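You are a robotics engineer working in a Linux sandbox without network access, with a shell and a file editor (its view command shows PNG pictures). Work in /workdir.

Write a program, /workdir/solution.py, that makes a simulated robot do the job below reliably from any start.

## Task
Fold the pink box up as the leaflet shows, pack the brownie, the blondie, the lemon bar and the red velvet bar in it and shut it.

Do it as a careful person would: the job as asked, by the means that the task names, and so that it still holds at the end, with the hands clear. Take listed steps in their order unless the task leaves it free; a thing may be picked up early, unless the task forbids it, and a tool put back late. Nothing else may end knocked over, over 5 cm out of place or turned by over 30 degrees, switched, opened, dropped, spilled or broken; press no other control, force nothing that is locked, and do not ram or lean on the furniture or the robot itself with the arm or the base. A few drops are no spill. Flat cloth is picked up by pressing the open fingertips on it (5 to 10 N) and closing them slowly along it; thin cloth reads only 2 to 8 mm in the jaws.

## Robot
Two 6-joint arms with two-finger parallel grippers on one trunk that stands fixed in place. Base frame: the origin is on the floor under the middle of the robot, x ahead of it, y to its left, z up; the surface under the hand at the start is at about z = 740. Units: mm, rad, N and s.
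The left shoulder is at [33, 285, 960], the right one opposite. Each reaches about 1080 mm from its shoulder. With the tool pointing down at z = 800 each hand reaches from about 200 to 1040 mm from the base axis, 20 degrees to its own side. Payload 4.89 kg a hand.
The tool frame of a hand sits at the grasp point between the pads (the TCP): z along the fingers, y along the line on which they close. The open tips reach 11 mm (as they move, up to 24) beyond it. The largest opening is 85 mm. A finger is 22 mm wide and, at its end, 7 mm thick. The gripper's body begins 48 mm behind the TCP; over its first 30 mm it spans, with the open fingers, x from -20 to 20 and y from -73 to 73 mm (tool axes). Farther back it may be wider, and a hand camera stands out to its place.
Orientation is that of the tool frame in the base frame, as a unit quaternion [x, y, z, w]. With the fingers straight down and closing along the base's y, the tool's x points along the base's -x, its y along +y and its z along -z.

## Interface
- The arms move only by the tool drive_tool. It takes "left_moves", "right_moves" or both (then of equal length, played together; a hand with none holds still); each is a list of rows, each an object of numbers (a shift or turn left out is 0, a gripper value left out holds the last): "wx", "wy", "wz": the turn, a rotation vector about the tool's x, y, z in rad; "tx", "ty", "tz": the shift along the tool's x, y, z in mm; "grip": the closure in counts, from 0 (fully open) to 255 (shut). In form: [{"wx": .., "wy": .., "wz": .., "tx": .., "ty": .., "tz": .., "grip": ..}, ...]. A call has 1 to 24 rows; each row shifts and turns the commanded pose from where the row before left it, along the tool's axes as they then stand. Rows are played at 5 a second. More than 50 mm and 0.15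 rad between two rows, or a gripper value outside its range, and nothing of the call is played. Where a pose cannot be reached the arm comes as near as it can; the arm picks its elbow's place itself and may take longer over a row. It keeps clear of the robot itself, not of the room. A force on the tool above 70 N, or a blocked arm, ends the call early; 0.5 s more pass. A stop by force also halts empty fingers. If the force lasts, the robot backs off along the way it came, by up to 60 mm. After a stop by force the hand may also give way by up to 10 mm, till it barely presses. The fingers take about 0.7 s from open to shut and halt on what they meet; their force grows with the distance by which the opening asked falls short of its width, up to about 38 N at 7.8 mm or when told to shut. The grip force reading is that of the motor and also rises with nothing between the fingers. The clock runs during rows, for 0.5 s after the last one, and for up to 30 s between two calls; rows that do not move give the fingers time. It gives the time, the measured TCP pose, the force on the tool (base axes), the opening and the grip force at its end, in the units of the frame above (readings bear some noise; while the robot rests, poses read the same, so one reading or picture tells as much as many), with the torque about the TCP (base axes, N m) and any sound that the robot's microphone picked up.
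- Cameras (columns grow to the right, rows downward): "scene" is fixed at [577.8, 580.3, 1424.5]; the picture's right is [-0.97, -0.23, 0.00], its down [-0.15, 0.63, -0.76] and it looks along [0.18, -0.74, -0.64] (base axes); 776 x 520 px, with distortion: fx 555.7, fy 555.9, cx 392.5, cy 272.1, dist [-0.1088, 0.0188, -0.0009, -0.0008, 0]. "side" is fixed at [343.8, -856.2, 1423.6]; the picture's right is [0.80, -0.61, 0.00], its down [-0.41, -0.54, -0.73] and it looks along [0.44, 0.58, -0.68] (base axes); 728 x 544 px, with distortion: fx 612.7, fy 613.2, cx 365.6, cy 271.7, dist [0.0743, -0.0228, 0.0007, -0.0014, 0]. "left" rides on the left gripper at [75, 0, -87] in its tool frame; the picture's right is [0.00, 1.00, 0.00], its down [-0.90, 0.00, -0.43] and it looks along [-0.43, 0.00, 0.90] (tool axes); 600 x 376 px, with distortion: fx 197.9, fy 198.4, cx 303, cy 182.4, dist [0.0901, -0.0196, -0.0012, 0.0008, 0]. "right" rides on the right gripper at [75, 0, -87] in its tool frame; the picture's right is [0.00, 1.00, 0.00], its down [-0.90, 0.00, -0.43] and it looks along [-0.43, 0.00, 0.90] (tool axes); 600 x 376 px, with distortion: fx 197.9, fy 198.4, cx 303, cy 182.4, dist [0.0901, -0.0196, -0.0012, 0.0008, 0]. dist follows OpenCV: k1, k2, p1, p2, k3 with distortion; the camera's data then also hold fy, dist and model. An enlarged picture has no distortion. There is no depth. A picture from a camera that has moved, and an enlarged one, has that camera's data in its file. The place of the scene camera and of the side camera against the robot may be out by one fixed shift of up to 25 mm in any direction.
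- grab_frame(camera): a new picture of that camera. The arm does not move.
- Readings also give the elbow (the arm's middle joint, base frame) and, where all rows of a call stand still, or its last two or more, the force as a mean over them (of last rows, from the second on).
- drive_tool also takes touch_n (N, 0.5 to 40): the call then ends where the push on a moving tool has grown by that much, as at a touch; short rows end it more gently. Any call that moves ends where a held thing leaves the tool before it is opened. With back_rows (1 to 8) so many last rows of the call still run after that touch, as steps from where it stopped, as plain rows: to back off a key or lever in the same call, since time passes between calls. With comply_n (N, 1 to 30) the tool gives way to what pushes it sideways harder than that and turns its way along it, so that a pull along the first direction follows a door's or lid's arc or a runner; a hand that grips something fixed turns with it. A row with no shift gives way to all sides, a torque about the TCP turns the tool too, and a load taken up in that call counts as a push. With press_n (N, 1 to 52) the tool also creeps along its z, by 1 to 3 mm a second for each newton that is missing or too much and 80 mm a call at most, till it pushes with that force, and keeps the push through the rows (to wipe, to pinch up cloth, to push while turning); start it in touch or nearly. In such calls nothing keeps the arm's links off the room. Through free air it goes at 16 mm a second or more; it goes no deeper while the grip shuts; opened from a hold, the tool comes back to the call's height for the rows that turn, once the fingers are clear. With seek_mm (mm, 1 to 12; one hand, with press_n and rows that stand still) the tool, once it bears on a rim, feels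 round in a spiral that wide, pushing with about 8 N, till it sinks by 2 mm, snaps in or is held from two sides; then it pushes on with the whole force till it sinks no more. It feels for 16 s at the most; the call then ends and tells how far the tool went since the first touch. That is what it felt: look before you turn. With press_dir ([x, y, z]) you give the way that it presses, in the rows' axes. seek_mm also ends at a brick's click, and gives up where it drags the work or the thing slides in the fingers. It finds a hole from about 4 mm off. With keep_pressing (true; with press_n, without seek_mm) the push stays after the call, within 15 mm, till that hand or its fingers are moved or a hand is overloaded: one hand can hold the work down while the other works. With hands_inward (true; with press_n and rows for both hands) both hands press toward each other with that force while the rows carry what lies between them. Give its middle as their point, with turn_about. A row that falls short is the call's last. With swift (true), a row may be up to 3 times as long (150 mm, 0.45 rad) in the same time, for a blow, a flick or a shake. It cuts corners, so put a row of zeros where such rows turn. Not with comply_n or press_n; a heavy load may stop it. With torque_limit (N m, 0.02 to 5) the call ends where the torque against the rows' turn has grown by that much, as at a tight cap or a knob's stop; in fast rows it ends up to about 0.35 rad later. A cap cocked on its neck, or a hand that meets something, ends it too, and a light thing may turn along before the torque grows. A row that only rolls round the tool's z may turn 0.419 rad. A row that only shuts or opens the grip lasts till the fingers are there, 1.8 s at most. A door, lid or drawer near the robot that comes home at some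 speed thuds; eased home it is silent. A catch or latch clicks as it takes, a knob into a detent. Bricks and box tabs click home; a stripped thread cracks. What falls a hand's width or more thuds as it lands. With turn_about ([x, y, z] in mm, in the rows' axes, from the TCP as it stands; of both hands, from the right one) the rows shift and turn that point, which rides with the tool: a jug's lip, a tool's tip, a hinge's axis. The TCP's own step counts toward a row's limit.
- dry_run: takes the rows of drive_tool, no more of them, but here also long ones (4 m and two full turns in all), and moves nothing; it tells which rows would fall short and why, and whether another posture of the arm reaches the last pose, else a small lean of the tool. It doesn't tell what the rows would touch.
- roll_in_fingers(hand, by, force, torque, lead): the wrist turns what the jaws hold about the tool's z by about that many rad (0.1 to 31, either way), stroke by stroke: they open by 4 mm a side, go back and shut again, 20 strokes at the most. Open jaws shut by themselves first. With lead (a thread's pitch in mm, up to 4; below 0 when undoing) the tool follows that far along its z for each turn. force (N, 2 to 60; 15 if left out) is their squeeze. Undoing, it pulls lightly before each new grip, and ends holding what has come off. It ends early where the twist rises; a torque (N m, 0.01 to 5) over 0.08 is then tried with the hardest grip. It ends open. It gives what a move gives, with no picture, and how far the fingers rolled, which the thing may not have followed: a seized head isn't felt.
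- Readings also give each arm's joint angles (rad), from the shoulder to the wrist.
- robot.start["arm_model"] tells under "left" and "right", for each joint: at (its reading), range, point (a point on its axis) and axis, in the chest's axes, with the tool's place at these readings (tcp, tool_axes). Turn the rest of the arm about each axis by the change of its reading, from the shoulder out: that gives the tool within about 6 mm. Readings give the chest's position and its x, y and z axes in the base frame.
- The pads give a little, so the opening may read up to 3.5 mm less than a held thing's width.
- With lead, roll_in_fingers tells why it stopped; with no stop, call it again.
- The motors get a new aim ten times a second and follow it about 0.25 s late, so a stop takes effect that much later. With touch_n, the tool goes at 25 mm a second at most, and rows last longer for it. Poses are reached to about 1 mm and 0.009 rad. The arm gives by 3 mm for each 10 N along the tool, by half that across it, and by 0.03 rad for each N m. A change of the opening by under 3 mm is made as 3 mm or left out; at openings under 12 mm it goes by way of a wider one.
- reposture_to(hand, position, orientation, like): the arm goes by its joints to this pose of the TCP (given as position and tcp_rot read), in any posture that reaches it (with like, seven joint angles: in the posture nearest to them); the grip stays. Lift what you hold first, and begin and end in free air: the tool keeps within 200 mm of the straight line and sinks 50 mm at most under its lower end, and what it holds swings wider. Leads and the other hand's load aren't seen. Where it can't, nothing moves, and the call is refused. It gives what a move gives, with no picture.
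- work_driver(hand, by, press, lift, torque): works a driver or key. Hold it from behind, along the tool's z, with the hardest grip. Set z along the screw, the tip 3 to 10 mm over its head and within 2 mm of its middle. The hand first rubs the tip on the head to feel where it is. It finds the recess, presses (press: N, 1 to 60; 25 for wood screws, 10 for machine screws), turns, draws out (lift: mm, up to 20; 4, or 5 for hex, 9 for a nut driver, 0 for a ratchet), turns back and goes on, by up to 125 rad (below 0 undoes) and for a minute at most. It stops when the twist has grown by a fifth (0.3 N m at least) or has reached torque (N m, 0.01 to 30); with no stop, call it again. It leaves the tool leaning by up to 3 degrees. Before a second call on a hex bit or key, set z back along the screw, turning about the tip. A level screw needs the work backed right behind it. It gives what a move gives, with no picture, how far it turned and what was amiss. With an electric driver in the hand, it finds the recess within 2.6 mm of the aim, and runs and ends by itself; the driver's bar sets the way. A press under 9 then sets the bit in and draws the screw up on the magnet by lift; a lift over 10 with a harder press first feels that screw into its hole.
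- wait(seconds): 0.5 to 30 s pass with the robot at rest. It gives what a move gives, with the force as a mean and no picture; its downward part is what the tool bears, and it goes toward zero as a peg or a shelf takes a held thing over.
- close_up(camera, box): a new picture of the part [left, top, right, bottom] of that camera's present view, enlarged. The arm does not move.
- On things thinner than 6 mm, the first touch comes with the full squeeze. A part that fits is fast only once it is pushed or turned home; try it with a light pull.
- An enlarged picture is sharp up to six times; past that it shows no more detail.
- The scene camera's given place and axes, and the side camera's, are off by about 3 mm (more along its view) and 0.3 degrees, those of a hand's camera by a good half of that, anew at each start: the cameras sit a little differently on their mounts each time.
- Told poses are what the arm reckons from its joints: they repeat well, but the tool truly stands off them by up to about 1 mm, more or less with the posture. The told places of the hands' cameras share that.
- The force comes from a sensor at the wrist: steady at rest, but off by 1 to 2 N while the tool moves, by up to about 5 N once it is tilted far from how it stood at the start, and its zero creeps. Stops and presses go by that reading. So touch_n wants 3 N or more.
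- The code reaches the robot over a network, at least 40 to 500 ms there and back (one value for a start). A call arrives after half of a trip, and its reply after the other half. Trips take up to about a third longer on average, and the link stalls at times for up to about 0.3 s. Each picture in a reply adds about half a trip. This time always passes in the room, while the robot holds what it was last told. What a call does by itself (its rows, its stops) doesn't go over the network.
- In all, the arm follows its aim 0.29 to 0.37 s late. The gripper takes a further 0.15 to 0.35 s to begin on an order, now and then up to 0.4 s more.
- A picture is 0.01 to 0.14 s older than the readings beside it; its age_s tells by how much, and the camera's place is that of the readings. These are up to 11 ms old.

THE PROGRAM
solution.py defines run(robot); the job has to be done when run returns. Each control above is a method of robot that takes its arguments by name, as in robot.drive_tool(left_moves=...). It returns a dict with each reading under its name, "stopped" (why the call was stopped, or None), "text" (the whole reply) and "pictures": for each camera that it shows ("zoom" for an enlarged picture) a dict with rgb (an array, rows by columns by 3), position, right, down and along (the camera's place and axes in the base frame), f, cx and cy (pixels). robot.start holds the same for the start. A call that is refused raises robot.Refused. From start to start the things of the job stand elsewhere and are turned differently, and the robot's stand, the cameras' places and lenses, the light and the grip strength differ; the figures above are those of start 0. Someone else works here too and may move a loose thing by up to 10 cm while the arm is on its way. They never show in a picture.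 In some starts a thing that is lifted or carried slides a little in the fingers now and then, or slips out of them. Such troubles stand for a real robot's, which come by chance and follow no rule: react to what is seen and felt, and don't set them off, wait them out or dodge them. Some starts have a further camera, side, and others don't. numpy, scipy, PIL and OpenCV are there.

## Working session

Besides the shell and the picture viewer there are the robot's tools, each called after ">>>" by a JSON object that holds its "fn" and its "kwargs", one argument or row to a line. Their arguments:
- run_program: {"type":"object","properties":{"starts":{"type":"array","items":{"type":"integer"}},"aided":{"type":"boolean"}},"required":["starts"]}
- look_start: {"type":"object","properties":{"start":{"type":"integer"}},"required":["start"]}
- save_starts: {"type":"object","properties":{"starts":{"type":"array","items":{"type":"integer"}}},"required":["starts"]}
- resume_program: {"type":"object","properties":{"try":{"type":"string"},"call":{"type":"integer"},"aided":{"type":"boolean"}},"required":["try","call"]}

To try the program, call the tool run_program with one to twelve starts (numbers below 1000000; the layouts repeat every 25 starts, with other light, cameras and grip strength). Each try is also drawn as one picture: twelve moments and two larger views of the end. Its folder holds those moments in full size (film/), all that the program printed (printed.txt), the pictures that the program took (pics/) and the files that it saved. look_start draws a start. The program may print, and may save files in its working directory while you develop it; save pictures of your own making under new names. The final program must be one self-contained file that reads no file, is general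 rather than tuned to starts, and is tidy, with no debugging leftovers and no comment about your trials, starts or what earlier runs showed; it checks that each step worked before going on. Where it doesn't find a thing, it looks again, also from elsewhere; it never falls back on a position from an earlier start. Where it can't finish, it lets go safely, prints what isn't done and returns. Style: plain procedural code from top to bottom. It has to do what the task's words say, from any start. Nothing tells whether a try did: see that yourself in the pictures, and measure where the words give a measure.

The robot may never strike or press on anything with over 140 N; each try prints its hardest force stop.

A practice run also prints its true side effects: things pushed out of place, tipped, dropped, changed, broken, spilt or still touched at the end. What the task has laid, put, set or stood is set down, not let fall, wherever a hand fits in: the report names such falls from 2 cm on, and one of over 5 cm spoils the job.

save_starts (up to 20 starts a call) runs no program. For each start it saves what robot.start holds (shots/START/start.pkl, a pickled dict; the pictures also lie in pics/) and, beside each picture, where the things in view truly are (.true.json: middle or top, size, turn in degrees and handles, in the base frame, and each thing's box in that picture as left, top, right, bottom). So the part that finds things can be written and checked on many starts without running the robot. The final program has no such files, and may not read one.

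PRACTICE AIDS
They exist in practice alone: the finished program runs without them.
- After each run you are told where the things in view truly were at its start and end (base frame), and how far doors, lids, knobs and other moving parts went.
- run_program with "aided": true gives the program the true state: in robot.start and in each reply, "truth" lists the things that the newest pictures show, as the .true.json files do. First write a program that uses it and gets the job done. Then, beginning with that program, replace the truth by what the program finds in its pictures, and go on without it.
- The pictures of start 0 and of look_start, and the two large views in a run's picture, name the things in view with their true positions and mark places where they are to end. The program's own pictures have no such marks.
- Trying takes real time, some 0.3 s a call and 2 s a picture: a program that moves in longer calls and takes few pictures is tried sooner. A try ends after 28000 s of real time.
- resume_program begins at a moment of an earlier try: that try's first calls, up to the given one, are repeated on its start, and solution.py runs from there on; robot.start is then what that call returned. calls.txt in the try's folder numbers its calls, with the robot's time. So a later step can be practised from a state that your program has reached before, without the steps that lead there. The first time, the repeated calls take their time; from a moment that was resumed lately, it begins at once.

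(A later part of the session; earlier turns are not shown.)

```bash
cd /workdir && cat src/1_base.py src/2_see.py
```

```text
"""Fold the pink box, pack the four squares into it and shut it.

Lengths are in mm and angles in degrees; heights count from the table top.
Box frame: the origin is the middle of the box's floor, u points to its near side, v to its lid.
A hand pose is [x, y, z, heading, lean x, lean y] of the shut fingertips. The heading is the way
that the hand's camera stands out, the lean the way that the fingers point off straight down.
"""
import re
from types import SimpleNamespace

import cv2
import numpy as np
from scipy.optimize import least_squares
from scipy.signal import fftconvolve
from scipy.spatial.transform import Rotation

HANDS = ('left', 'right')
TABLE = np.array([0, 0, 740.0])
TIP = 24                    # shut fingertips beyond the TCP
HALF_FINGER = 11
WRIST = 266                 # wrist centre behind the shut fingertips
REACH = 900                 # wrist centre from the arm's first axis, with the elbow still bent
CARD = 2.8

now = SimpleNamespace()     # the robot, and what is known of it and of the things


class Failed(Exception):
    """A step did not work."""


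# ---------------------------------------------------------------- geometry

def sin(angle):
    return np.sin(np.radians(angle))


def cos(angle):
    return np.cos(np.radians(angle))


def spin(angle):
    return np.array([[cos(angle), -sin(angle), 0], [sin(angle), cos(angle), 0], [0, 0, 1]])


def turned(vector):
    return Rotation.from_rotvec(np.radians(vector)).as_matrix()


def nearest_angle(angle, near, period=360):
    return near + (angle - near + period / 2) % period - period / 2


def placed(points, place):
    """Points given in the frame of a thing that stands at place = [x, y, yaw]."""
    return np.asarray(points) @ spin(place[2]).T + [place[0], place[1], 0]


def in_box_frame(point):
    return (np.asarray(point) - [*now.box[:2], 0]) @ spin(now.box[2])


def tool_axes(pose):
    return turned([pose[5], -pose[4], 0]) @ spin(pose[3]) @ np.diag([1, -1, -1])


def at(u, v, z, turn=0, lean=(0, 0), point=(0, 0, 0), place=None):
    """The pose that puts a point of the hand (tool axes, from the shut tips) at u, v, z."""
    place = now.box if place is None else place
    pose = np.array([*placed([u, v, z], place), place[2] + turn, *spin(place[2])[:2, :2] @ lean])
    pose[:3] -= tool_axes(pose) @ point
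    return pose


def height(pose, z):
    return np.array([*pose[:2], z, *pose[3:]])


def tips(width):
    """Where the fingertips are at this opening, from the shut tips: they draw back as they open."""
    return np.array([0, 0, np.sqrt(57.5 ** 2 - (width / 2 - 5.7) ** 2) - 33.2 - TIP])


def outward(hand, point):
    return np.asarray(point[:2]) - now.robot.start['arm_model'][hand]['point'][0][:2]


def spare_reach(hand, pose):
    wrist = pose[:3] - WRIST * tool_axes(pose)[:, 2]
    return REACH - 0.013 * pose[4:] @ pose[4:] - 0.0009 * pose[2] ** 2 - np.hypot(*outward(hand, wrist))


def in_reach(hand, pose):
    """The pose, leaned outward as far as the arm needs to get there."""
    pose = pose.copy()
    way = outward(hand, pose)
    while spare_reach(hand, pose) < 0 and np.hypot(*pose[4:]) < 50:
        pose[4:] += 0.5 * way / np.hypot(*way)
    return pose


# ---------------------------------------------------------------- moving

def tool_frame(pose):
    frame = np.eye(4)
    frame[:3, :3] = tool_axes(pose)
    frame[:3, 3] = pose[:3] + TABLE - TIP * frame[:3, 2]
    return frame


def measured(hand):
    axes = Rotation.from_quat(now.reading[hand + '_tcp_rot']).as_matrix()
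    z = axes[:, 2]
    lean = z[:2] / max(np.hypot(*z[:2]), 1e-9) * np.degrees(np.arccos(min(-z[2], 1)))
    x = turned([-lean[1], lean[0], 0]) @ axes[:, 0]
    heading = nearest_angle(np.degrees(np.arctan2(x[1], x[0])), now.pose[hand][3])
    return np.array([*(now.reading[hand + '_position'] + TIP * z - TABLE), heading, *lean])


def felt(hand, point=(0, 0, 0)):
    """Where a point of the hand is in the box frame."""
    pose = measured(hand)
    return in_box_frame(pose[:3] + tool_axes(pose) @ point)


def opening(hand):
    return now.reading[hand + '_width']


def counts(width):
    return round(float(np.interp(width, [0, 4.8, 18.5, 31.1, 45.1, 52.5, 65.1, 85.2],
                                 [255, 240, 200, 160, 120, 100, 60, 0])))


def row(start, end, width):
    change = np.linalg.inv(tool_frame(start)) @ tool_frame(end)
    values = [*Rotation.from_matrix(change[:3, :3]).as_rotvec(), *change[:3, 3]]
    entry = dict(zip(('wx', 'wy', 'wz', 'tx', 'ty', 'tz'), map(float, values)))
    if width is not None:
        entry['grip'] = counts(width)
    return entry


def move(paths, step=42, swing=8, jaws=None, rest=0, free=False, resumes=4, **options):
    """Take the hands together along {hand: pose or list of poses}, and tell whether a touch ended it.

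    step and swing limit a row's shift and turn, jaws gives {hand: opening}, rest adds still rows.
    With free, the hands end in free air, where their readings show what the arms were last told.
    Card that comes off a finger stops a call too; the move then goes on, a few times at most.
    """
    jaws = jaws or {}
    paths = {**{hand: now.pose[hand] for hand in jaws}, **paths}
    paths = {hand: list(np.atleast_2d(path)) for hand, path in paths.items()}
    length = max(map(len, paths.values()))
    goals = np.array([path + path[-1:] * (length - len(path)) for path in paths.values()]).swapaxes(0, 1)
    plan = []
    for index, (start, end) in enumerate(zip([np.array([now.pose[hand] for hand in paths]), *goals], goals)):
        shift, turn, lean = (np.linalg.norm((end - start)[:, part], axis=1).max()
                             for part in (slice(3), slice(3, 6), slice(4, 6)))
        n = int(np.ceil(max(shift / step, (shift + 0.42 * lean) / 46, turn / swing, 1) - 1e-6))
        plan += [(index, start + (end - start) * (k + 1) / n) for k in range(n)]
    plan += plan[-1:] * max(rest, free)
    for first in range(0, len(plan), 24):
        part = plan[first:first + 24]
        rows = {}
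        for i, hand in enumerate(paths):
            poses = [now.pose[hand]] + [poses[i] for _, poses in part]
            rows[hand + '_moves'] = [row(a, b, jaws.get(hand)) for a, b in zip(poses, poses[1:])]
            now.pose[hand] = poses[-1]
        now.reading = now.robot.drive_tool(**rows, **options)
        now.clicks += now.reading['text'].count('click')
        stop = now.reading['stopped']
        for hand in HANDS if stop else paths if 'press_n' in options else ():
            now.pose[hand] = measured(hand)
        if stop and 'left the tool' in stop and resumes:
            number = re.search(r'row (\d+)', stop)
            index = part[min(int(number[1]), len(part)) - 1 if number else -1][0]
            return move({hand: goals[index:, i] for i, hand in enumerate(paths)},
                        step, swing, jaws, rest, free, resumes - 1, **options)
        if stop and 'touch_n' in options:
            return True
        if stop:
            raise Failed('a move was stopped: ' + stop)
    for hand in paths if free else ():
        now.pose[hand] = measured(hand)
    return False


def set_jaws(hand, width, rest=3):
    move({}, jaws={hand: width}, rest=rest)


def over_to(hand, pose, z):
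    """Up to at least z, and across to above the pose."""
    start = now.pose[hand]
    return [height(start, max(z, start[2])), height(pose, max(z, pose[2]))]


def hold_down(hand, u, v, force, turn=0, lean=(0, 0), clear=80):
    """Pin the card to the table with the shut fingertips until let_go."""
    lower_edge = -np.sign(tool_axes(at(u, v, 0, turn, lean))[2, 0]) * (np.hypot(*lean) > 15)
    pose = at(u, v, 8, turn, lean, (HALF_FINGER * lower_edge, 0, 0))
    move({hand: over_to(hand, pose, clear) + [height(pose, 35)]}, jaws={hand: 0}, free=True)
    move({hand: pose}, step=20)
    down = tool_axes(pose).T @ [0, 0, -1]
    move({hand: pose}, rest=5, press_n=force, press_dir=down.round(3).tolist(), keep_pressing=True)
    if now.reading[hand + '_ft_force'][2] < force / 2:
        raise Failed('the holding hand does not bear on the card')


def let_go(hand, z=90):
    move({hand: height(now.pose[hand], z)}, free=True)


# ---------------------------------------------------------------- the blank

def mirrored(half):
    return half + [(-u, v) for u, v in reversed(half)]


def blank_panels():
    """name: (parent, a point of the crease, the way away from the crease, flat outline)."""
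    panels = {
        'floor': (None, None, None, mirrored([(81.4, -86.5), (81.4, 86.5)])),
        'front wall': ('floor', (0, -86.5), (0, -1), mirrored([(82.5, -86.5), (82.5, -141)])),
        'inner wall': ('front wall', (0, -141), (0, -1), mirrored(
            [(78.9, -141), (75.9, -193.5), (64, -193.5), (61, -196.4), (29, -196.4), (26, -193.5)])),
        'back wall': ('floor', (0, 86.5), (0, 1), mirrored([(82, 86.5), (82, 137.6)])),
        'lid': ('back wall', (0, 137.6), (0, 1), mirrored([(78.1, 137.6), (78.1, 301.6)])),
        'flap': ('lid', (0, 300.7), (0, 1), mirrored([(72.3, 300.7), (60.8, 343.8)])),
    }
    for name, s in (('near', 1), ('far', -1)):
        side = [(81.4, -84.7), (132.55, -84.7), (132.55, 84.7), (81.4, 84.7)]
        wing = [(77.2, 143.2), (93.4, 150.4), (103.1, 160.8), (120.1, 190.5), (120.1, 277.7), (77.2, 294.5)]
        panels[f'{name} side'] = ('floor', (81.4 * s, 0), (s, 0), [(u * s, v) for u, v in side])
        panels[f'{name} wing'] = ('lid', (77.2 * s, 0), (s, 0), [(u * s, v) for u, v in wing])
        for end, e, tip in (('back', 1, 141.9), ('front', -1, 143.1)):
            ear = [(85, 83.2), (130.7, 83.2), (130.7, tip - 19.4), (120.3, tip), (85, tip)]
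            panels[f'{name} {end} ear'] = (f'{name} side', (0, 83.2 * e), (0, e), [(u * s, v * e) for u, v in ear])
    return panels


PANELS = blank_panels()


def panel_frames(folds):
    """For each panel, the turn and the shift that take its flat points to the folded box."""
    frames = {'floor': (np.eye(3), np.zeros(3))}
    for name, (parent, crease, away, _) in list(PANELS.items())[1:]:
        turn = turned(np.array([away[1], -away[0], 0]) * folds.get(name, 0))
        crease = np.array([*crease, CARD / 2])
        frames[name] = (frames[parent][0] @ turn, frames[parent][1] + frames[parent][0] @ (crease - turn @ crease))
    return frames


def box_faces(folds):
    return [np.array([(u, v, CARD / 2) for u, v in PANELS[name][3]]) @ turn.T + shift
            for name, (turn, shift) in panel_frames(folds).items()]


# ---------------------------------------------------------------- seeing

# the ranges of hue, saturation and brightness, all against the table's white
PINK = ((1, 35), (0.17, 0.58), (0.15, 2))
WOOD = ((-75, -25), (0.4, 2), (0.05, 0.6))
CAKES = {
    'brownie': ((-33, -4), (0.2, 0.85), (0, 0.5)),
    'blondie': ((-71, -51), (0.3, 0.85), (0.08, 2)),
    'lemon bar': ((-100, -73), (0.35, 2), (0.08, 2)),
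    'red velvet bar': ((-11, 13), (0.6, 3), (0, 0.5)),
}
SPRUNG = 50                 # about where a square fold comes back to if nothing holds it
FINGER_ROW = 215            # the hand's own open fingers come into its picture from this row on
BODY_ROW = 320              # and its body from this one


def view_of(hand, picture):
    image = cv2.GaussianBlur(picture['rgb'].astype(np.float32), (0, 0), 0.7) + 4
    blown_out = image.max(axis=2) > 254
    palest = image.min(axis=2) * ~blown_out
    white = np.median(image[palest >= np.percentile(palest, 93)], axis=0)
    red, green, blue = np.moveaxis(image / white, 2, 0)
    chroma = np.log(red / green) + 1j * np.log(blue / green)
    return dict(picture, hand=hand, colour=(np.angle(chroma, deg=True), np.abs(chroma), green),
                bare=(np.abs(chroma) < 0.15 + 0.1 * blown_out) & (green > 0.42), blush=red - green,
                cold=(chroma.real < -0.4) & (green > 0.1))


def take_view(hand):
    return view_of(hand, now.robot.grab_frame(camera=hand)['pictures'][hand])


def camera(view, mount=None):
    """The camera's place and axes, corrected for the way it sits on its mount."""
    mount = now.mount[view['hand']] if mount is None else mount
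    axes = np.column_stack([view['right'], view['down'], view['along']])
    return view['position'] - TABLE + axes @ mount[:3], axes @ turned(mount[3:])


def project(view, points, mount=None):
    eye, axes = camera(view, mount)
    x, y, z = np.moveaxis((points - eye) @ axes, -1, 0)
    z = np.maximum(z, np.hypot(x, y) / 1.9 + 1e-6)
    x, y = x / z, y / z
    k1, k2, p1, p2, k3 = view['dist']
    r2 = x * x + y * y
    scale = 1 + r2 * (k1 + r2 * (k2 + r2 * k3))
    return np.stack([view['cx'] + view['f'] * (x * scale + 2 * p1 * x * y + p2 * (r2 + 2 * x * x)),
                     view['cy'] + view['fy'] * (y * scale + 2 * p2 * x * y + p1 * (r2 + 2 * y * y))], axis=-1)


def sample(layer, pixels):
    pixels = pixels.astype(np.float32)
    return cv2.remap(layer.astype(np.float32), pixels[..., 0], pixels[..., 1], cv2.INTER_LINEAR)


def coloured(view, shade):
    return np.all([(low < layer) & (layer < high) for layer, (low, high) in zip(view['colour'], shade)], axis=0)


def grid_around(middle, half, cell, z=0):
    """Points of a level plane, with x along the rows and y along the columns."""
    x, y = (middle[i] + cell * np.arange(-int(half[i] / cell), int(half[i] / cell) + 1) for i in (0, 1))
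    return np.stack(np.meshgrid(x, y, [z], indexing='ij'), axis=-1)[:, :, 0]


def painted(polygons, grid):
    cell = grid[1, 0, 0] - grid[0, 0, 0]
    mask = np.zeros(grid.shape[:2], np.uint8)
    for polygon in polygons:
        corners = (polygon[:, :2] - grid[0, 0, :2])[:, ::-1] / cell
        cv2.fillPoly(mask, [np.round(corners * 16).astype(np.int32)], 1, shift=4)
    return mask


def silhouette(view, faces, place, grid):
    """What a thing hides of the grid's plane from this camera."""
    eye, _ = camera(view)
    rays = [placed(face, place) - eye for face in faces]
    return painted([eye + ray * (grid[0, 0, 2] - eye[2]) / np.minimum(ray[:, 2:], -20) for ray in rays], grid)


def match(views, evidence, faces, grid, middle, yaws):
    """The place [x, y, yaw] at which the thing's silhouettes cover most evidence, and their share of it."""
    cell = grid[1, 0, 0] - grid[0, 0, 0]
    best = (-np.inf, None, None)
    for yaw in yaws:
        masks = [silhouette(view, faces, [*middle[:2], yaw], grid).astype(np.float32) for view in views]
        score = sum(fftconvolve(layer, mask[::-1, ::-1], 'same') for layer, mask in zip(evidence, masks))
        peak = np.argwhere(score > score.max() - 0.002 * abs(score.max()) - 1e-3)
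        if score.max() > best[0]:
            shift = (peak.mean(axis=0) - np.array(score.shape) // 2) * cell
            best = (score.max(), np.array([*(middle[:2] + shift), yaw]), sum(mask.sum() for mask in masks))
    return best[1], best[0] / best[2]


def box_evidence(views, grid):
    """1 where a view shows card, -1 where it shows the bare table or the room's floor."""
    layers = [1.0 * coloured(view, PINK) - view['bare'] - coloured(view, WOOD) for view in views]
    return [sample(layer, project(view, grid)) for view, layer in zip(views, layers)]


def outline_points():
    """Points along the panels' flat outlines, each with a neighbour just inside the card."""
    points = {}
    for name, (*_, outline) in PANELS.items():
        corners = np.array(outline, float)
        ends = np.roll(corners, -1, axis=0)
        winding = np.sign(np.sum(corners[:, 0] * ends[:, 1] - corners[:, 1] * ends[:, 0]))
        points[name] = []
        for a, b in zip(corners, ends):
            length = np.hypot(*(b - a))
            along = np.array([*(b - a), 0]) / length
            for s in np.arange(3, length - 3, 5):
                point = np.array([*a, CARD / 2]) + s * along
                points[name].append([point, point + along, point + winding * np.cross([0, 0, 1], along)])
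    return {name: np.array(found) for name, found in points.items()}


OUTLINE = outline_points()


def outline_seen(view, place, folds, mount=None):
    """The outline points, on the face of the card that is turned to the camera."""
    eye, _ = camera(view, mount)
    points = []
    for name, (turn, shift) in panel_frames(folds).items():
        part, normal = placed(OUTLINE[name] @ turn.T + shift, place), spin(place[2]) @ turn[:, 2]
        points.append(part + normal * CARD / 2 * np.tanh((eye - part[0, 0]) @ normal / 10))
    return np.concatenate(points)


def edges_found(view, place, folds, mount, search):
    """Outline points that show against the table: their numbers, pixels and normals in the picture."""
    pixels = project(view, outline_seen(view, place, folds, mount), mount)
    along = pixels[:, 1] - pixels[:, 0]
    normal = along[:, ::-1] * [1, -1] / (np.linalg.norm(along, axis=1, keepdims=True) + 1e-9)
    normal *= np.sign(((pixels[:, 0] - pixels[:, 2]) * normal).sum(axis=1, keepdims=True))
    mask = np.zeros(view['bare'].shape, np.uint8)
    for face in box_faces(folds):
        ring = np.linspace(face, np.roll(face, -1, axis=0), 6, endpoint=False, axis=1).reshape(-1, 3)
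        cv2.fillPoly(mask, [np.round(project(view, placed(ring, place), mount) * 16).astype(np.int32)], 1, shift=4)
    steps = np.arange(-search - 0.5, search + 0.6, 0.25)
    fall = -np.gradient(sample(view['blush'], pixels[:, :1] + steps[:, None] * normal[:, None]), axis=1)
    weight = np.maximum(fall - 0.5 * fall.max(axis=1, keepdims=True), 0) + 1e-9
    found = pixels[:, 0] + normal * (weight @ steps / weight.sum(axis=1))[:, None]
    good = ((sample(mask, (pixels[:, 0] + 3 * normal)[:, None]) < 0.1)
            & (sample(coloured(view, PINK), (found - 2.5 * normal)[:, None]) > 0.5)
            & (sample(view['bare'], (found + 2.5 * normal)[:, None]) > 0.5))[:, 0]
    return np.flatnonzero(good), found[good], normal[good]


def fit_box(views, loose=(), calibrate=None):
    """Fit the box's place, the loose folds and one camera's mount to the edges in the views."""
    first = np.array([*now.box, *(now.folds[name] for name in loose), *([0] * 6 if calibrate else [])], float)
    spread = np.array([50, 50, 50] + [5] * len(loose) + ([2, 2, 2, 0.2, 0.2, 0.2] if calibrate else []))

    def model(values, view):
        folds = {**now.folds, **dict(zip(loose, values[3:]))}
        return values[:3], folds, values[-6:] if view['hand'] == calibrate else None

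    def misfit(values):
        gaps = []
        for view, (index, found, normal) in zip(views, edges):
            place, folds, mount = model(values, view)
            pixels = project(view, outline_seen(view, place, folds, mount)[index, 0], mount)
            gaps.append(((pixels - found) * normal).sum(axis=1))
        return np.concatenate(gaps + [(values - first) / spread / 2])

    values = first
    for search in (6, 4, 2, 2):
        edges = [edges_found(view, *model(values, view), search) for view in views]
        fit = least_squares(misfit, values, bounds=(first - 3 * spread, first + 3 * spread),
                            loss='cauchy', f_scale=search / 4, max_nfev=8, x_scale='jac')
        values = fit.x
    close = np.abs(fit.fun[:-len(values)]) < 1
    if close.sum() < 40 or (calibrate and close.mean() < 0.6):
        return False
    now.box, now.folds, _ = model(values, views[0])
    if calibrate:
        now.mount[calibrate] = values[-6:]
    return True


def box_guesses(views, loose, span):
    """Rough places of the box, with the loose folds as they were left and as they would spring back."""
    grid = grid_around(now.box, (480, 640), 4)
    evidence = box_evidence(views, grid)
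    yaws = now.box[2] + np.arange(-span, span + 1, 3)
    sprung = {**now.folds, **dict.fromkeys(loose, SPRUNG)}
    guesses = []
    for folds in (now.folds, sprung) if loose else (now.folds,):
        place, share = match(views, evidence, box_faces(folds), grid, now.box, yaws)
        moved = np.hypot(*(place - now.box)[:2]) > 14 or abs(place[2] - now.box[2]) > 5
        if share > 0.2:
            guesses.append((place if moved else now.box, folds))
    return guesses


def find_box(views, loose=(), span=30):
    """Find the box within span degrees of its last heading, and the angles of the loose folds."""
    guesses = box_guesses(views, loose, span)
    if not guesses:
        return False
    grid = grid_around(placed([0, 70, 0], guesses[0][0]), (300, 420), 2)
    evidence = box_evidence(views, grid)

    def cover(place, folds, layers=evidence):
        faces = box_faces(folds)
        return sum((silhouette(view, faces, place, grid) * layer).sum() for view, layer in zip(views, layers))

    def refolded(place, folds):
        for name in loose:
            folds = max(({**folds, name: angle} for angle in range(0, 97, 4)),
                        key=lambda tried: cover(place, tried) - 0.3 * abs(tried[name] - now.folds[name]))
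        return place, folds

    for _ in range(2):
        now.box, now.folds = max((refolded(*guess) for guess in guesses), key=lambda guess: cover(*guess))
        if not fit_box(views, loose):
            return False
        guesses = [(now.box, now.folds)]
    return cover(now.box, now.folds) > 0.8 * cover(now.box, now.folds, np.abs(evidence))


def cake_faces(z):
    """The part of a cake that shows above its paper case."""
    rim = np.array([(s * a, s * b) for s in (1, -1) for a, b in ((22, -18), (22, 18), (18, 22), (-18, 22))])
    top, low = (np.column_stack([rim, np.full(len(rim), z + level)]) for level in (25, 15))
    return [top] + [np.array([top[i - 1], top[i], low[i], low[i - 1]]) for i in range(len(rim))]


def cake_evidence(name, view, grid):
    """1 where the view shows the cake's colour, -1 where it does not, and 0 where it cannot tell."""
    foreign = cv2.dilate(cv2.medianBlur(view['cold'].astype(np.uint8), 3), np.ones((21, 21)))
    layer = 2.0 * (coloured(view, CAKES[name]) & (foreign == 0)) - 1
    beside_the_gap = np.abs(np.arange(layer.shape[1]) - view['cx']) > 40
    layer[FINGER_ROW:, beside_the_gap] = layer[BODY_ROW:] = 0
    return sample(cv2.GaussianBlur(layer, (0, 0), 1), project(view, grid))


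def spot_cake(name, views):
    """Roughly where a cake is on the table or in the box, or None. Shaded walls look like red velvet."""
    grid = grid_around((now.edge + 260, 0), (260, 480), 2, z=22)
    walls = box_faces(now.folds)[1:]
    layers = [np.maximum(cake_evidence(name, view, grid), 0) * (1 - silhouette(view, walls, now.box, grid))
              for view in views]
    score = np.max([cv2.blur(layer, (21, 21)) - 0.7 * cv2.blur(layer, (45, 45)) for layer in layers], axis=0)
    peak = np.unravel_index(cv2.blur(score, (7, 7)).argmax(), score.shape)
    return np.array([*grid[peak][:2], 0]) if score[peak] > 0.3 else None


def measure_cake(name, view, near, z=0):
    """The place of a cake whose foot is at height z within some 3 cm of near, or None."""
    place, share = near, 0
    for half, cell, yaws in ((75, 1.5, np.arange(-45, 45, 6)), (50, 0.5, np.arange(-6, 6.1, 1))):
        grid = grid_around(place, (half, half), cell, z + 22)
        place, share = match([view], [cake_evidence(name, view, grid)], cake_faces(z), grid, place, place[2] + yaws)
    return place if share > 0.25 else None


def find_edge(views):
    """The x of the table's near edge."""
    grid = grid_around((650, -100), (250, 400), 1)
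    bare = np.max([sample(view['bare'], project(view, grid)) for view in views], axis=0).mean(axis=1)
    rise = np.convolve(bare, [1] * 6 + [-1] * 6, 'same')[10:-10]
    return grid[10 + rise.argmax(), 0, 0] - 0.5
```

```bash
cd /workdir && cat src/3_look.py
```

```text
# ---------------------------------------------------------------- looking around

def survey(hands, again=0):
    """Views of the near and of the far part of the table; from other places when it looks again."""
    views, y = [], (130, 20, 240)[again % 3]
    for x, lean in ((720, 0), (850, 20)):
        poses = {hand: np.array([x, y if hand == 'left' else y - 390, 230, 180, lean, 0]) for hand in hands}
        move({hand: over_to(hand, pose, 100) for hand, pose in poses.items()}, jaws=dict.fromkeys(hands, 85), free=True)
        views += [take_view(hand) for hand in hands]
    return views


def look(*loose):
    """Both hands look down on the box, to renew its place and the angles of the loose folds."""
    v = 150 if 'lid' in loose else 200 if now.folds['back wall'] else 70
    for u, z in ((-40, 210), (10, 250), (-80, 270)):
        poses = {'left': in_reach('left', at(u, v - 270, z - 60)), 'right': in_reach('right', at(u, v, z))}
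        move({hand: [height(now.pose[hand], max(now.pose[hand][2], 100)), pose] for hand, pose in poses.items()},
             jaws=dict.fromkeys(HANDS, 0), free=True)
        if find_box([take_view(hand) for hand in HANDS], loose):
            return
    raise Failed('the box is not seen as it should be')


def calibrate(hand, v):
    """Find how a hand's camera sits on its mount, from three views of the flat blank."""
    for _ in range(3):
        views = []
        for heading, z in ((250, 160), (180, 210), (110, 160)):
            pose = in_reach(hand, at(0, v, z, heading - now.box[2], point=(75, 0, 0)))
            move({hand: pose}, jaws={hand: 0}, free=True)
            views.append(take_view(hand))
        if find_box(views[1:2]) and fit_box(views, calibrate=hand):
            return
    raise Failed(f'the {hand} camera does not show the blank well')


# ---------------------------------------------------------------- the cakes

CAKE_GRIP = 42.7            # enough to carry a cake, too little to dent it
SLOTS = ((-43, -17, 0), (-17, 45, -90), (43, 19, 0), (17, -41, -90))    # u, v and the hand's turn


def cake_grasp(name, like=None):
    """The most upright pose of the left hand on a cake with the most room, or the one headed like another."""
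    place = now.cakes[name]
    way = outward('left', place)
    bearing = np.degrees(np.arctan2(way[1], way[0]))
    others = [[*now.cakes[other][:2], 32] for other in now.cakes if other != name]
    walls = [[*placed([u, v, 0], now.box)[:2], 0] for s in range(-80, 81, 10)
             for u, v in ((s, -80), (s, 84), (-80, s), (80, s))]
    obstacles = np.array(others + walls)
    headings = nearest_angle(place[2] + np.arange(0, 360, 90), bearing + 188)
    headings = headings[np.abs(headings - bearing - 188) < 166]     # as far as the wrist turns
    choices = []
    for heading in headings if like is None else [nearest_angle(place[2], like[3], 90)]:
        fingers = placed([[0, 36, 0], [0, -36, 0]], [*place[:2], heading])[:, None, :2]
        room = (np.linalg.norm(fingers - obstacles[:, :2], axis=2) - obstacles[:, 2]).min()
        axes = spin(heading)[:2, :2]
        signs = np.sign(way @ axes)
        most = 48 if signs[0] > 0 else 38           # less with the camera under the hand
        for lean in [(a, 0) for a in range(0, most, 2)] + [(most, b) for b in range(0, 15, 2)]:
            pose = np.array([*place[:2], 18.5, heading, *axes @ (signs * lean)])
            pose[:3] -= tool_axes(pose) @ (tips(CAKE_GRIP) - [0, 0, 6.5])
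            if spare_reach('left', pose) >= 0:
                choices.append((lean[0] + 5 * lean[1] + abs(heading - 135) / 100 - 2 * min(room, 16), pose))
                break
    if not choices:
        raise Failed(f'the {name} is out of reach')
    return min(choices, key=lambda choice: choice[0])[1]


def find_cakes(names, views):
    for name in names:
        place = spot_cake(name, views)
        if place is not None:
            now.cakes[name] = place


def hover_over_cake(name):
    """Bring the open left hand over a cake that it sees there, and return the pose to grasp it."""
    surveys = 0
    for _ in range(8):
        if name in now.cakes:
            z = CARD if in_the_box(now.cakes[name], 80) else 0
            grasp = cake_grasp(name)
            above = height(grasp, (75, 75, 110, 60)[surveys % 4])
            move({'left': over_to('left', above, 85) + [above]}, jaws={'left': 85}, free=True)
            near = now.cakes.pop(name)
            place = measure_cake(name, take_view('left'), near, z)
            if place is not None:
                now.cakes[name] = place
                if np.hypot(*(place - near)[:2]) < 8 and abs(nearest_angle(place[2] - near[2], 0, 90)) < 8:
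                    return cake_grasp(name, grasp) + [0, 0, z, 0, 0, 0]
                continue
        find_cakes([name], survey(['left'], surveys))
        surveys += 1
    raise Failed(f'the {name} is not found')


def in_the_box(place, half):
    return np.abs(in_box_frame([*place[:2], 0])).max() < half


def holding_cake():
    """The light grip on a cake reads little more than noise, so a low reading is taken again."""
    for _ in range(8):
        if now.reading['left_grip_force'] > 0.25:
            return True
        now.reading = now.robot.wait(seconds=0.5)
    return False


def stands_at(name, place, foot, within):
    seen = measure_cake(name, take_view('left'), place, foot)
    now.cakes[name] = place if seen is None else seen
    return seen is not None and np.hypot(*(seen - place)[:2]) < within


def carry_cake(name, grasp, goal, floor):
    """Take a cake to goal = [x, y, heading] and set it down; tell whether it stands there."""
    start = now.cakes[name]
    foot = CARD if in_the_box(start, 80) else 0
    move({'left': height(grasp, 42)}, jaws={'left': 62}, rest=1)
    if not stands_at(name, start, foot, 5):
        return False
    move({'left': grasp}, step=20)
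    set_jaws('left', CAKE_GRIP)
    del now.cakes[name]
    turn = spin(goal[2] - grasp[3])
    offset = turn @ (grasp[:3] - [*start[:2], foot])
    rest = np.array([*(offset + [*goal[:2], floor]), goal[2], *turn[:2, :2] @ grasp[4:]])
    way = np.linspace(grasp, rest, 3 + int(np.hypot(*(rest - grasp)[:2]) / 30))
    way[:, 2] = [offset[2] + (70 if (floor or foot) and in_the_box(pose, 150) else 42) for pose in way]
    for path, below in ((way[:1], grasp), (way[1:], rest)):
        now.set_down = below
        move({'left': path}, step=35, free=True)
        if not holding_cake():
            now.set_down = None
            return False
    move({'left': [height(rest, rest[2] + 10), rest]}, step=15)
    set_jaws('left', 52, rest=2)
    now.set_down = None
    move({'left': height(rest, 85)}, step=25, free=True)
    return stands_at(name, goal, floor, 8)


def distance_from(polygons, grid):
    return cv2.distanceTransform(1 - painted(polygons, grid), cv2.DIST_L2, 5) * (grid[1, 0, 0] - grid[0, 0, 0])


def put_aside(name, polygons):
    """Move a cake to a bare spot within easy reach and off the polygons."""
    views = survey(['left'])
    find_cakes([name], views)
    grid = grid_around((now.edge + 200, 100), (260, 280), 4)
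    bare = np.max([sample(view['bare'], project(view, grid)) for view in views], axis=0) > 0.5
    bare |= grid[..., 0] < now.edge + 8
    room = 4 * cv2.distanceTransform(cv2.medianBlur(bare.astype(np.uint8), 3), cv2.DIST_L2, 5)
    grasp = hover_over_cake(name)
    way = outward('left', grasp)
    span = np.linalg.norm(grid[..., :2] - (grasp[:2] - way), axis=2)
    free = ((room > 48) & (distance_from(polygons, grid) > 50) & (span < REACH - 15)
            & (grid[..., 0] > now.edge + 45) & (grid[..., 1] < 320))
    if not free.any():
        raise Failed(f'there is no room to put the {name} aside')
    cost = np.linalg.norm(grid[..., :2] - grasp[:2], axis=2) - 8 * np.minimum(room, 66)
    spot = grid[np.unravel_index(np.where(free, cost, np.inf).argmin(), cost.shape)]
    swing = outward('left', spot)
    heading = grasp[3] + np.degrees(np.arctan2(swing[1], swing[0]) - np.arctan2(way[1], way[0]))
    carry_cake(name, grasp, np.array([*spot[:2], heading]), 0)


def room_around(place, front):
    return placed([(u, v, 0) for u, v in mirrored([(170, -front), (170, 360)])], place)


def clear_cakes(polygons):
    """Put aside the cakes that stand on or by the polygons."""
    for _ in range(10):
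        for again in range(3):
            if len(now.cakes) < len(CAKES):
                find_cakes(set(CAKES) - set(now.cakes), survey(['left'], again))
        in_the_way = [name for name, place in now.cakes.items()
                      if painted(polygons, grid_around(place, (30, 30), 2)).any()]
        if not in_the_way:
            return
        put_aside(max(in_the_way, key=lambda name: now.cakes[name][1]), polygons)
    raise Failed('cakes are still in the way')


def pack(name, slot):
    park_right()
    for _ in range(6):
        grasp = hover_over_cake(name)
        if np.hypot(*grasp[4:]) > 0:
            put_aside(name, [room_around(now.box, 110)])
        elif carry_cake(name, grasp, np.array([*placed([*slot[:2], 0], now.box)[:2], now.box[2] + slot[2]]), CARD):
            return
    raise Failed(f'the {name} is not in its place')
```

```bash
cd /workdir && cat src/4_fold.py
```

```text
# ---------------------------------------------------------------- folding

EDGE_PUSH = 20              # N, for enough friction to lift a panel by its cut edge


def work_places():
    """Where the walls are folded, with their near ends over the table's edge, and where the lid is done."""
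    x = now.edge + 55
    first = np.array([x, max(-200, -250 + 1.55 * (x - 675)), 180])
    dx, dy = outward('left', (now.edge + 107, 0))
    return first, np.array([now.edge + 90, max(-92, 45 - dy - np.sqrt((REACH - 15) ** 2 - dx ** 2)), 180])


def slide_blank(goal):
    """Pinch the bridge between the floor's two slots, and slide the blank to the goal."""
    def pinch(place, z, width=53):
        return at(0, -80.5, z, -90, (0, -40), tips(width) - [HALF_FINGER, 0, 0], place)

    for _ in range(6):
        start = now.box
        move({'right': over_to('right', pinch(start, 60), 90) + [pinch(start, 60)]}, jaws={'right': 62}, free=True)
        if not find_box([take_view('right')]):
            look()
        if np.abs(now.box - goal).max() < 5 and abs(now.box[2] - goal[2]) < 2:
            return
        if np.abs(now.box - start).max() > 8:
            clear_for_slide(goal)
            continue
        start = now.box
        move({'right': pinch(start, 7, 62)})
        move({'right': pinch(start, -4, 62)}, step=2, touch_n=3)
        z = felt('right', tips(62) - [HALF_FINGER, 0, 0])[2]
        move({'right': pinch(start, z - 0.5)}, jaws={'right': 46}, rest=4)
        if opening('right') > 49:
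            move({'right': [pinch(place, z + 0.3) for place in np.linspace(start, goal, 9)]}, step=20, swing=4)
            now.box = goal
        set_jaws('right', 60, rest=2)
    raise Failed('the blank does not slide to its place')


def clear_for_slide(goal):
    swept = [placed(face, place) for place in np.linspace(now.box, goal, 12) for face in box_faces({})]
    first, second = work_places()
    clear_cakes(swept + [room_around(first, 230), room_around(second, 130)])


def grip_wall(u, v):
    above = at(u, v, 80, 90 if u else 0)
    move({'left': over_to('left', above, 80) + [above]}, jaws={'left': 30}, free=True)
    move({'left': height(above, 25)}, step=20)
    set_jaws('left', 0)
    if not 1.5 < opening('left') < 14:
        raise Failed('the wall is not between the fingers')


def release_wall():
    set_jaws('left', 30, rest=2)
    let_go('left', 80)


def bring_to(goal):
    """Move the box to the goal, unless it is about there, by what there is to take hold of."""
    for _ in range(4):
        if np.all(np.abs(now.box - goal) < (9, 25, 6)):
            return
        if now.folds['near side'] < 60:
            clear_for_slide(goal)
            slide_blank(goal)
        else:
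            u, v = (0, -83) if now.folds['front wall'] > 80 else (82, 30)
            park_right()
            grip_wall(u, v)
            move({'left': [at(u, v, 25.5, 90 if u else 0, place=place) for place in np.linspace(now.box, goal, 5)]},
                 step=20, swing=4)
            now.box = goal
            release_wall()
        look()
    raise Failed('the box does not come to its place')


def park_right():
    move({'right': over_to('right', at(0, 360, 230), 120)})


def pin_path(spot):
    """The way on which the left hand brings a spot of the card down to the table: the lid is in the air."""
    u, v = spot
    angles = np.linspace(now.folds['back wall'] + 15, 20, 4) if v > 86.5 else []
    return [at(u, 86.5 + (v - 86.5) * cos(a), (v - 86.5) * sin(a), 90, (0, 40), (HALF_FINGER, 0, 0)) for a in angles]


def crease(name, spot, length, along, turn, over, dwell):
    """Raise a flat panel by its cut edge, and bend it on to the angle over, as it springs back.

    The left hand pins the card at the spot. along gives the right hand's two places along the
    crease: for the first lift, and for the rest.
    """
    _, point, away, _ = PANELS[name]
    away = np.array(away)
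    side = (-HALF_FINGER * round(away @ [cos(turn), sin(turn)]), 0, 0)

    def finger(out, z, c=along[1]):
        return at(*(away * (away @ point + out) + np.abs(away[::-1]) * c), z, turn, point=side)

    def lift(radius, z, start, end, c):
        move({'right': [finger(radius * cos(a), z + length * (sin(a) - sin(start)), c)
                        for a in np.linspace(start, end, 9)]})

    def bend(angle, radius=length - 9):
        return finger(radius * cos(angle) + 1.5 * sin(angle), 1.5 + radius * sin(angle) - 1.5 * cos(angle))

    def push():
        return placed([*away, 0], [0, 0, now.box[2]]) @ now.reading['right_ft_force']

    down = pin_path(spot)
    beside = finger(length + 8, 18, along[0])
    if down:
        park_right()
        move({'left': over_to('left', down[0], 150) + down[:1]}, jaws={'left': 0})
        move({'left': down[1:]}, step=15)
    else:
        move({'right': over_to('right', beside, 90)}, jaws={'right': 0})
    hold_down('left', *spot, 45, 90, (0, 40), clear=35 if down else 80)
    move({'right': over_to('right', beside, 90) + [beside]}, jaws={'right': 0}, free=True)
    unloaded = push()
    overhangs = finger(length, 0)[0] < now.edge - HALF_FINGER - 12
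    move({'right': [height(beside, z) for z in ((3, -12) if overhangs else (7, 3, 0, -2))]}, rest=2)
    z, radius = felt('right')[2] - 2, length - 1.5
    for _ in range(6):
        move({'right': [finger(radius + 2, z, along[0]), finger(radius, z, along[0])]}, rest=2)
        missing = EDGE_PUSH - (push() - unloaded)
        radius -= min(missing / 6, 2.5)
        if missing < 8:
            break
    lift(radius, z, 0, 48 if overhangs else 42, along[0])
    if not overhangs:
        move({'right': finger(length + 10, 36, along[0])}, free=True)
        move({'right': [finger(length + 8, 10), finger(length + 3, 2)]}, step=25)
        lift(radius + 1, 2, 12, 52, along[1])
    steps = [angle for angle in (110, 130, 145, 160) if angle < over - 5]
    move({'right': [finger(18, length / 1.85), finger(2, length / 1.65), *map(bend, steps), bend(over, length - 7)]},
         step=20, rest=dwell)
    move({'right': [*map(bend, steps[::-1] + [90]), finger(20, length), finger(30, 75)]}, step=25, free=True)
    if down:
        park_right()
        move({'left': down[::-1]}, step=15)
    let_go('left', 160 if down else 90)


def swing_ear(hand, s, e, start, end, inset=83, dwell=0):
    """Sweep a fingertip round the crease of the ear at side s and end e of the floor."""
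    def finger(angle, z=22):
        u, v = inset - 41 * sin(angle) + 12 * cos(angle), 83.2 + 41 * cos(angle) + 10 * sin(angle)
        return in_reach(hand, at(s * u, e * v, z))

    move({hand: over_to(hand, finger(start), 75) + [finger(start, 62)]}, jaws={hand: 0}, free=True)
    move({hand: [finger(angle) for angle in [*np.arange(start, end, 19), end]]}, rest=dwell)
    move({hand: [finger(end - back) for back in (25, 50, 80, 100)] + [finger(end - 100, 80)]})


def fold_side(name, spot, along):
    now.folds.update({f'{name} back ear': -35, f'{name} front ear': -35})
    crease(f'{name} side', spot, 52, along, 0, 170, 10)


def fold_ears(end):
    holder, worker, e = ('left', 'right', 1) if end == 'back' else ('right', 'left', -1)
    hold_down(holder, 0, -112 * e, 25)
    for name, s in ((f'far {end} ear', -1), (f'near {end} ear', 1)):
        if now.folds[name] < 40:
            swing_ear(worker, s, e, -62, 160)
            now.folds[name] = 78
    let_go(holder)


def raise_wall(name, hand, u, v):
    """Swing a wall up with a fingertip under the point u, v of the card's rim, over the table's edge."""
    holder, lean = ('right', -10) if hand == 'left' else ('left', 26)
    radius = abs(v) - 86.5

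    def under(angle, out=0, up=0):
        along = 92.5 + radius * cos(angle) + 1.4 * sin(angle)
        return at(u - 11 + out, np.sign(v) * along, radius * sin(angle) - 15 + up, 0, (-36, 0), (-HALF_FINGER, 0, 0))

    hold_down(holder, 0, 5, 45, 90, (0, lean))
    above = at(u + 40, v, 130)
    move({hand: over_to(hand, above, 130) + [under(0, 22, 50), under(0, 22, -3)]}, jaws={hand: 0}, free=True)
    move({hand: [under(0, 0, -3), *map(under, np.linspace(0, 89, 12))]}, step=20, rest=3)
    move({hand: [*map(under, (75, 60, 40, 20)), under(20, 25), height(above, 200)]}, free=True)
    let_go(holder, 110)
    now.folds[name] = 46 if name == 'front wall' else 30


def crease_wall_top():
    """Two creases lie 7 mm apart at the wall's top. Clamp the outer one flat, and bend the inner one."""
    def grasp(wall, bend, beyond=4):
        return at(0, -86.5 - 51 * cos(wall) - beyond * cos(wall + bend),
                  1.4 + 51 * sin(wall) + beyond * sin(wall + bend), 0, (0, 90 - wall - bend))

    move({'left': over_to('left', grasp(46, 0, 80), 130) + [grasp(46, 0, 80)]}, jaws={'left': 50}, free=True)
    move({'left': grasp(46, 0)}, step=20)
    set_jaws('left', 0)
    if not 1.5 < opening('left') < 6:
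        raise Failed('the inner wall is not between the fingers')
    move({'left': [grasp(*angles) for angles in np.linspace((46, 0), (3, 109), 11)]}, swing=6, rest=5)
    move({'left': [grasp(*angles) for angles in np.linspace((3, 109), (45, 50), 5)]})
    set_jaws('left', 44, rest=2)
    move({'left': grasp(45, 50, 80)}, step=25)


def square_sides():
    """Folding the ears leaves the sides leaning out, which lifts the ears into the inner wall's way."""
    for s in (1, -1):
        def finger(u, z=42):
            return in_reach('left', at(s * u, -45, z, point=(-s * HALF_FINGER, 0, 0)))

        move({'left': over_to('left', finger(105), 110) + [finger(105)]}, jaws={'left': 0}, free=True)
        move({'left': [finger(80.5), finger(100), finger(100, 110)]}, step=10)


def roll_inner_wall():
    """The lower finger stands the wall up, and the upper one rolls the inner wall over it.

    Then both walls are squeezed together, the tabs rocked into the slots, and the top pressed home.
    """
    def lower(v, z, lean=0, width=44):
        return at(0, v, z, 0, (0, lean), tips(width) + [0, width / 2, 0])

    def astride(v, z, lean=0):
        return at(0, v, z, 0, (0, lean))

    move({'left': over_to('left', lower(-195, 41, 50), 130) + [lower(-195, 41, 50)]}, jaws={'left': 44}, free=True)
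    move({'left': lower(-88.5, 41, 50)}, step=15, rest=1)
    move({'left': [lower(-88.5, 41, lean) for lean in range(45, 0, -5)]}, swing=5)
    move({'left': [lower(-88.5, 34), lower(-88, 25)]}, step=4, rest=2)
    for width, z in ((34, 20), (24, 17)):
        move({'left': lower(-88, z, 0, width)}, jaws={'left': width}, rest=3)
    move({'left': astride(-76, 10)}, step=5)
    move({'left': astride(-80, 7)}, jaws={'left': 0}, rest=5)
    for rise, rock in ((12, 4), (14, 6), (16, 8), (16, 10)):
        move({'left': astride(-81, rise)}, step=1.5)
        move({'left': astride(-82, 6)}, step=1.5)
        for lean in (8, -rock, 0):
            move({'left': astride(-82, 8, lean)}, swing=3)
        if now.clicks or opening('left') > 40:      # home, or jammed on the ears
            break
    set_jaws('left', 30)
    move({'left': astride(-83, 80)}, free=True)
    if now.clicks:
        move({'left': astride(-82, 62)}, jaws={'left': 0}, rest=2)
        move({'left': astride(-82, 35)}, step=3, touch_n=25)
        move({'left': astride(-82, 80)}, free=True)


def lock_front_wall():
    hold_down('right', 0, 55, 45, 90, (0, -10))
    if now.folds['inner wall'] < 20:
        crease_wall_top()
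        now.folds['inner wall'] = 52
    square_sides()
    now.folds.update({'near side': 88, 'far side': 88, 'inner wall': 100})
    if now.folds['front wall'] < 80:
        now.clicks = 0
    roll_inner_wall()
    let_go('right')
    if not now.clicks:
        raise Failed('the tabs do not lock')
    now.folds.update({'front wall': 90, 'inner wall': 178, 'near side': 90, 'far side': 90,
                      'near front ear': 90, 'far front ear': 90})


def on_lid(back, lid, along, off):
    """v and z of a point that lies along the lid from its crease, and off its inner face."""
    return (86.5 + 51.1 * cos(back) + along * cos(back + lid) - off * sin(back + lid),
            1.4 + 51.1 * sin(back) + along * sin(back + lid) + off * cos(back + lid))


def behind(v, z, lean=45):
    """The right fingertips, pointing at the box from behind."""
    return at(0, v, z, 90, (0, -lean), (-HALF_FINGER, 0, 0))


def behind_lid(angle):
    return behind(*on_lid(89, angle, 50, -1.5), np.interp(angle, [20, 70], [45, 25]))


def push_lid_up():
    """From under the lid's far end, push the back wall upright, then slide down to the lid's crease."""
    move({'right': [behind(370, 220), behind(360, 50)]}, jaws={'right': 0}, free=True)
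    move({'right': [behind(260, 40)] + [behind(86.5 + 175 * cos(a), 175 * sin(a)) for a in range(17, 90, 8)]}, step=30)
    move({'right': behind_lid(0)}, step=30, rest=3)


def raise_back_wall():
    """The back ears have to stand square first, or they jam the wall."""
    grip_wall(0, -83)
    for s in (-1, 1):
        swing_ear('right', s, 1, 50, 168, inset=78.6, dwell=10)
    move({'right': at(60, 150, 110)})
    release_wall()
    now.folds.update({'near back ear': 92, 'far back ear': 92})
    raise_wall('back wall', 'right', 120, 245)


def shut():
    def top(slope, along=62):
        return behind(*on_lid(89.5, 90.5 - slope, along, -1.5), 25)

    def front(v, z, lean=30):
        return at(0, v, z, -90, (0, lean), (-HALF_FINGER, 0, 0))

    def on_flap(slope, hang):
        v, z = on_lid(89.5, 90.5 - slope, 163, 0)
        return front(v - 30 * cos(hang) - 1.4 * sin(hang), z - 30 * sin(hang) + 1.4 * cos(hang))

    move({'left': over_to('left', front(-110, 35, 20), 100) + [front(-110, 35, 20)]}, jaws={'left': 0}, free=True)
    move({'left': front(-90, 35, 20)})
    move({'right': height(now.pose['right'], 240)})
    push_lid_up()
    move({'right': [behind_lid(angle) for angle in (15, 30, 45, 52)] + [top(36)]}, step=20)
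    move({'left': [front(-125, 50), front(-130, 120)], 'right': [top(30), top(22)]}, step=20, rest=1)
    move({'left': [on_flap(22, angle) for angle in (10, 35, 50, 65, 78, 92)]}, step=10, rest=1)
    move({'left': on_flap(17, 92), 'right': top(17)}, step=4)
    move({'left': front(-73, 69), 'right': top(10)}, step=3)
    move({'left': [front(-110, 75), front(-130, 100)]})
    move({'right': [top(8, 80), top(6, 110)]}, step=15)
    move({'right': top(3.5, 110)}, step=3, rest=5)
    move({'right': height(now.pose['right'], 240)}, step=25, free=True)
    now.folds.update({'back wall': 89, 'lid': 91, 'flap': 88})


# ---------------------------------------------------------------- the job

SEARCH_MIDDLE = np.array([780.0, -150, 180])    # the search covers the table round this place


def begin():
    for again in range(3):
        views = survey(HANDS, again)
        now.edge, now.box = find_edge(views), SEARCH_MIDDLE
        if find_box(views, span=90):
            find_cakes(CAKES, views)
            return
    raise Failed('the blank is not found')


def place_blank():
    goal, _ = work_places()
    clear_for_slide(goal)
    move({'left': over_to('left', np.array([650, 280, 200, 180, 0, 0]), 100)})
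    calibrate('right', 0)
    slide_blank(goal)
    move({'right': [height(now.pose['right'], 150), at(0, 280, 200)]})
    move({'left': height(now.pose['left'], 200)})
    calibrate('left', -70)
    look()


def prepare(robot):
    now.robot, now.reading = robot, robot.start
    now.pose = {hand: np.array([0, 0, 0, 180, 0, 0]) for hand in HANDS}
    now.pose = {hand: measured(hand) for hand in HANDS}
    now.mount = {hand: np.zeros(6) for hand in HANDS}
    now.box, now.folds = SEARCH_MIDDLE, dict.fromkeys(PANELS, 0)
    now.cakes, now.clicks, now.set_down = {}, 0, None


def withdraw():
    """Set down a cake that is still held, let go, and take both hands clear of the box."""
    if now.set_down is not None:
        move({'left': over_to('left', now.set_down, 0) + [now.set_down]}, step=20, touch_n=4)
        now.set_down = None
    for hand in HANDS:
        if opening(hand) > 1:
            set_jaws(hand, opening(hand) + 10)
        back = now.pose[hand] - [*30 * tool_axes(now.pose[hand])[:, 2], 0, 0, 0]
        if back[2] < 240:
            move({hand: [back, height(back, 240)]}, step=20, free=True)


def carry_out(work, arguments, place, angles):
    """Do a step with the box at its work place, until the folds are seen to stay at these angles or more."""
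    for _ in range(4):
        try:
            if place is not None:
                bring_to(work_places()[place])
            work(*arguments)
            trouble = None
        except (Failed, now.robot.Refused) as failure:
            trouble = failure
            withdraw()
        if trouble or angles:
            look(*angles)
        low = [name for name, least in angles.items() if now.folds[name] < least]
        if not trouble and not low:
            return
    raise Failed(trouble or f'the {low[0]} does not stay folded')


STEPS = [
    ('find the things', begin, (), None, {}),
    ('bring the blank to the edge of the table', place_blank, (), None, {}),
    ('fold the near side up', fold_side, ('near', (-35, 0), (25, 35)), 0, {'near side': 70}),
    ('fold the far side up', fold_side, ('far', (20, -15), (5, 50)), 0, {'far side': 70}),
    *((f'fold the {end} ears in', fold_ears, (end,), 0,
       {'near side': 50, 'far side': 50, f'far {end} ear': 40, f'near {end} ear': 40}) for end in ('back', 'front')),
    ('raise the front wall', raise_wall, ('front wall', 'left', 82.5, -128.5), 0, {'front wall': 25}),
    ('roll the inner wall over and lock it', lock_front_wall, (), None, {'front wall': 80}),
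    ('raise the back wall', raise_back_wall, (), 1, {'back wall': 18}),
    ('fold the near wing', crease, ('near wing', (-20, 205), 43.5, (245, 255), 0, 178, 10), 1,
     {'back wall': 0, 'near wing': 80}),
    ('fold the far wing', crease, ('far wing', (10, 205), 43.5, (235, 265), 0, 178, 10), 1,
     {'back wall': 0, 'far wing': 80}),
    ('fold the flap', crease, ('flap', (10, 205), 43.3, (0, 0), 90, 115, 4), 1, {'back wall': 0, 'flap': 40}),
    *((f'pack the {name}', pack, (name, slot), 1, {}) for name, slot in zip(CAKES, SLOTS)),
    ('shut the lid', shut, (), None, {'lid': 82, 'back wall': 75, 'flap': 0}),
]


def run(robot):
    prepare(robot)
    for number, (_, *how) in enumerate(STEPS):
        try:
            carry_out(*how)
        except (Failed, robot.Refused) as reason:
            print(f'Stopped, as {reason}. Not done:', '; '.join(step[0] for step in STEPS[number:]))
            return
    print('The box is folded, packed and shut.')
```

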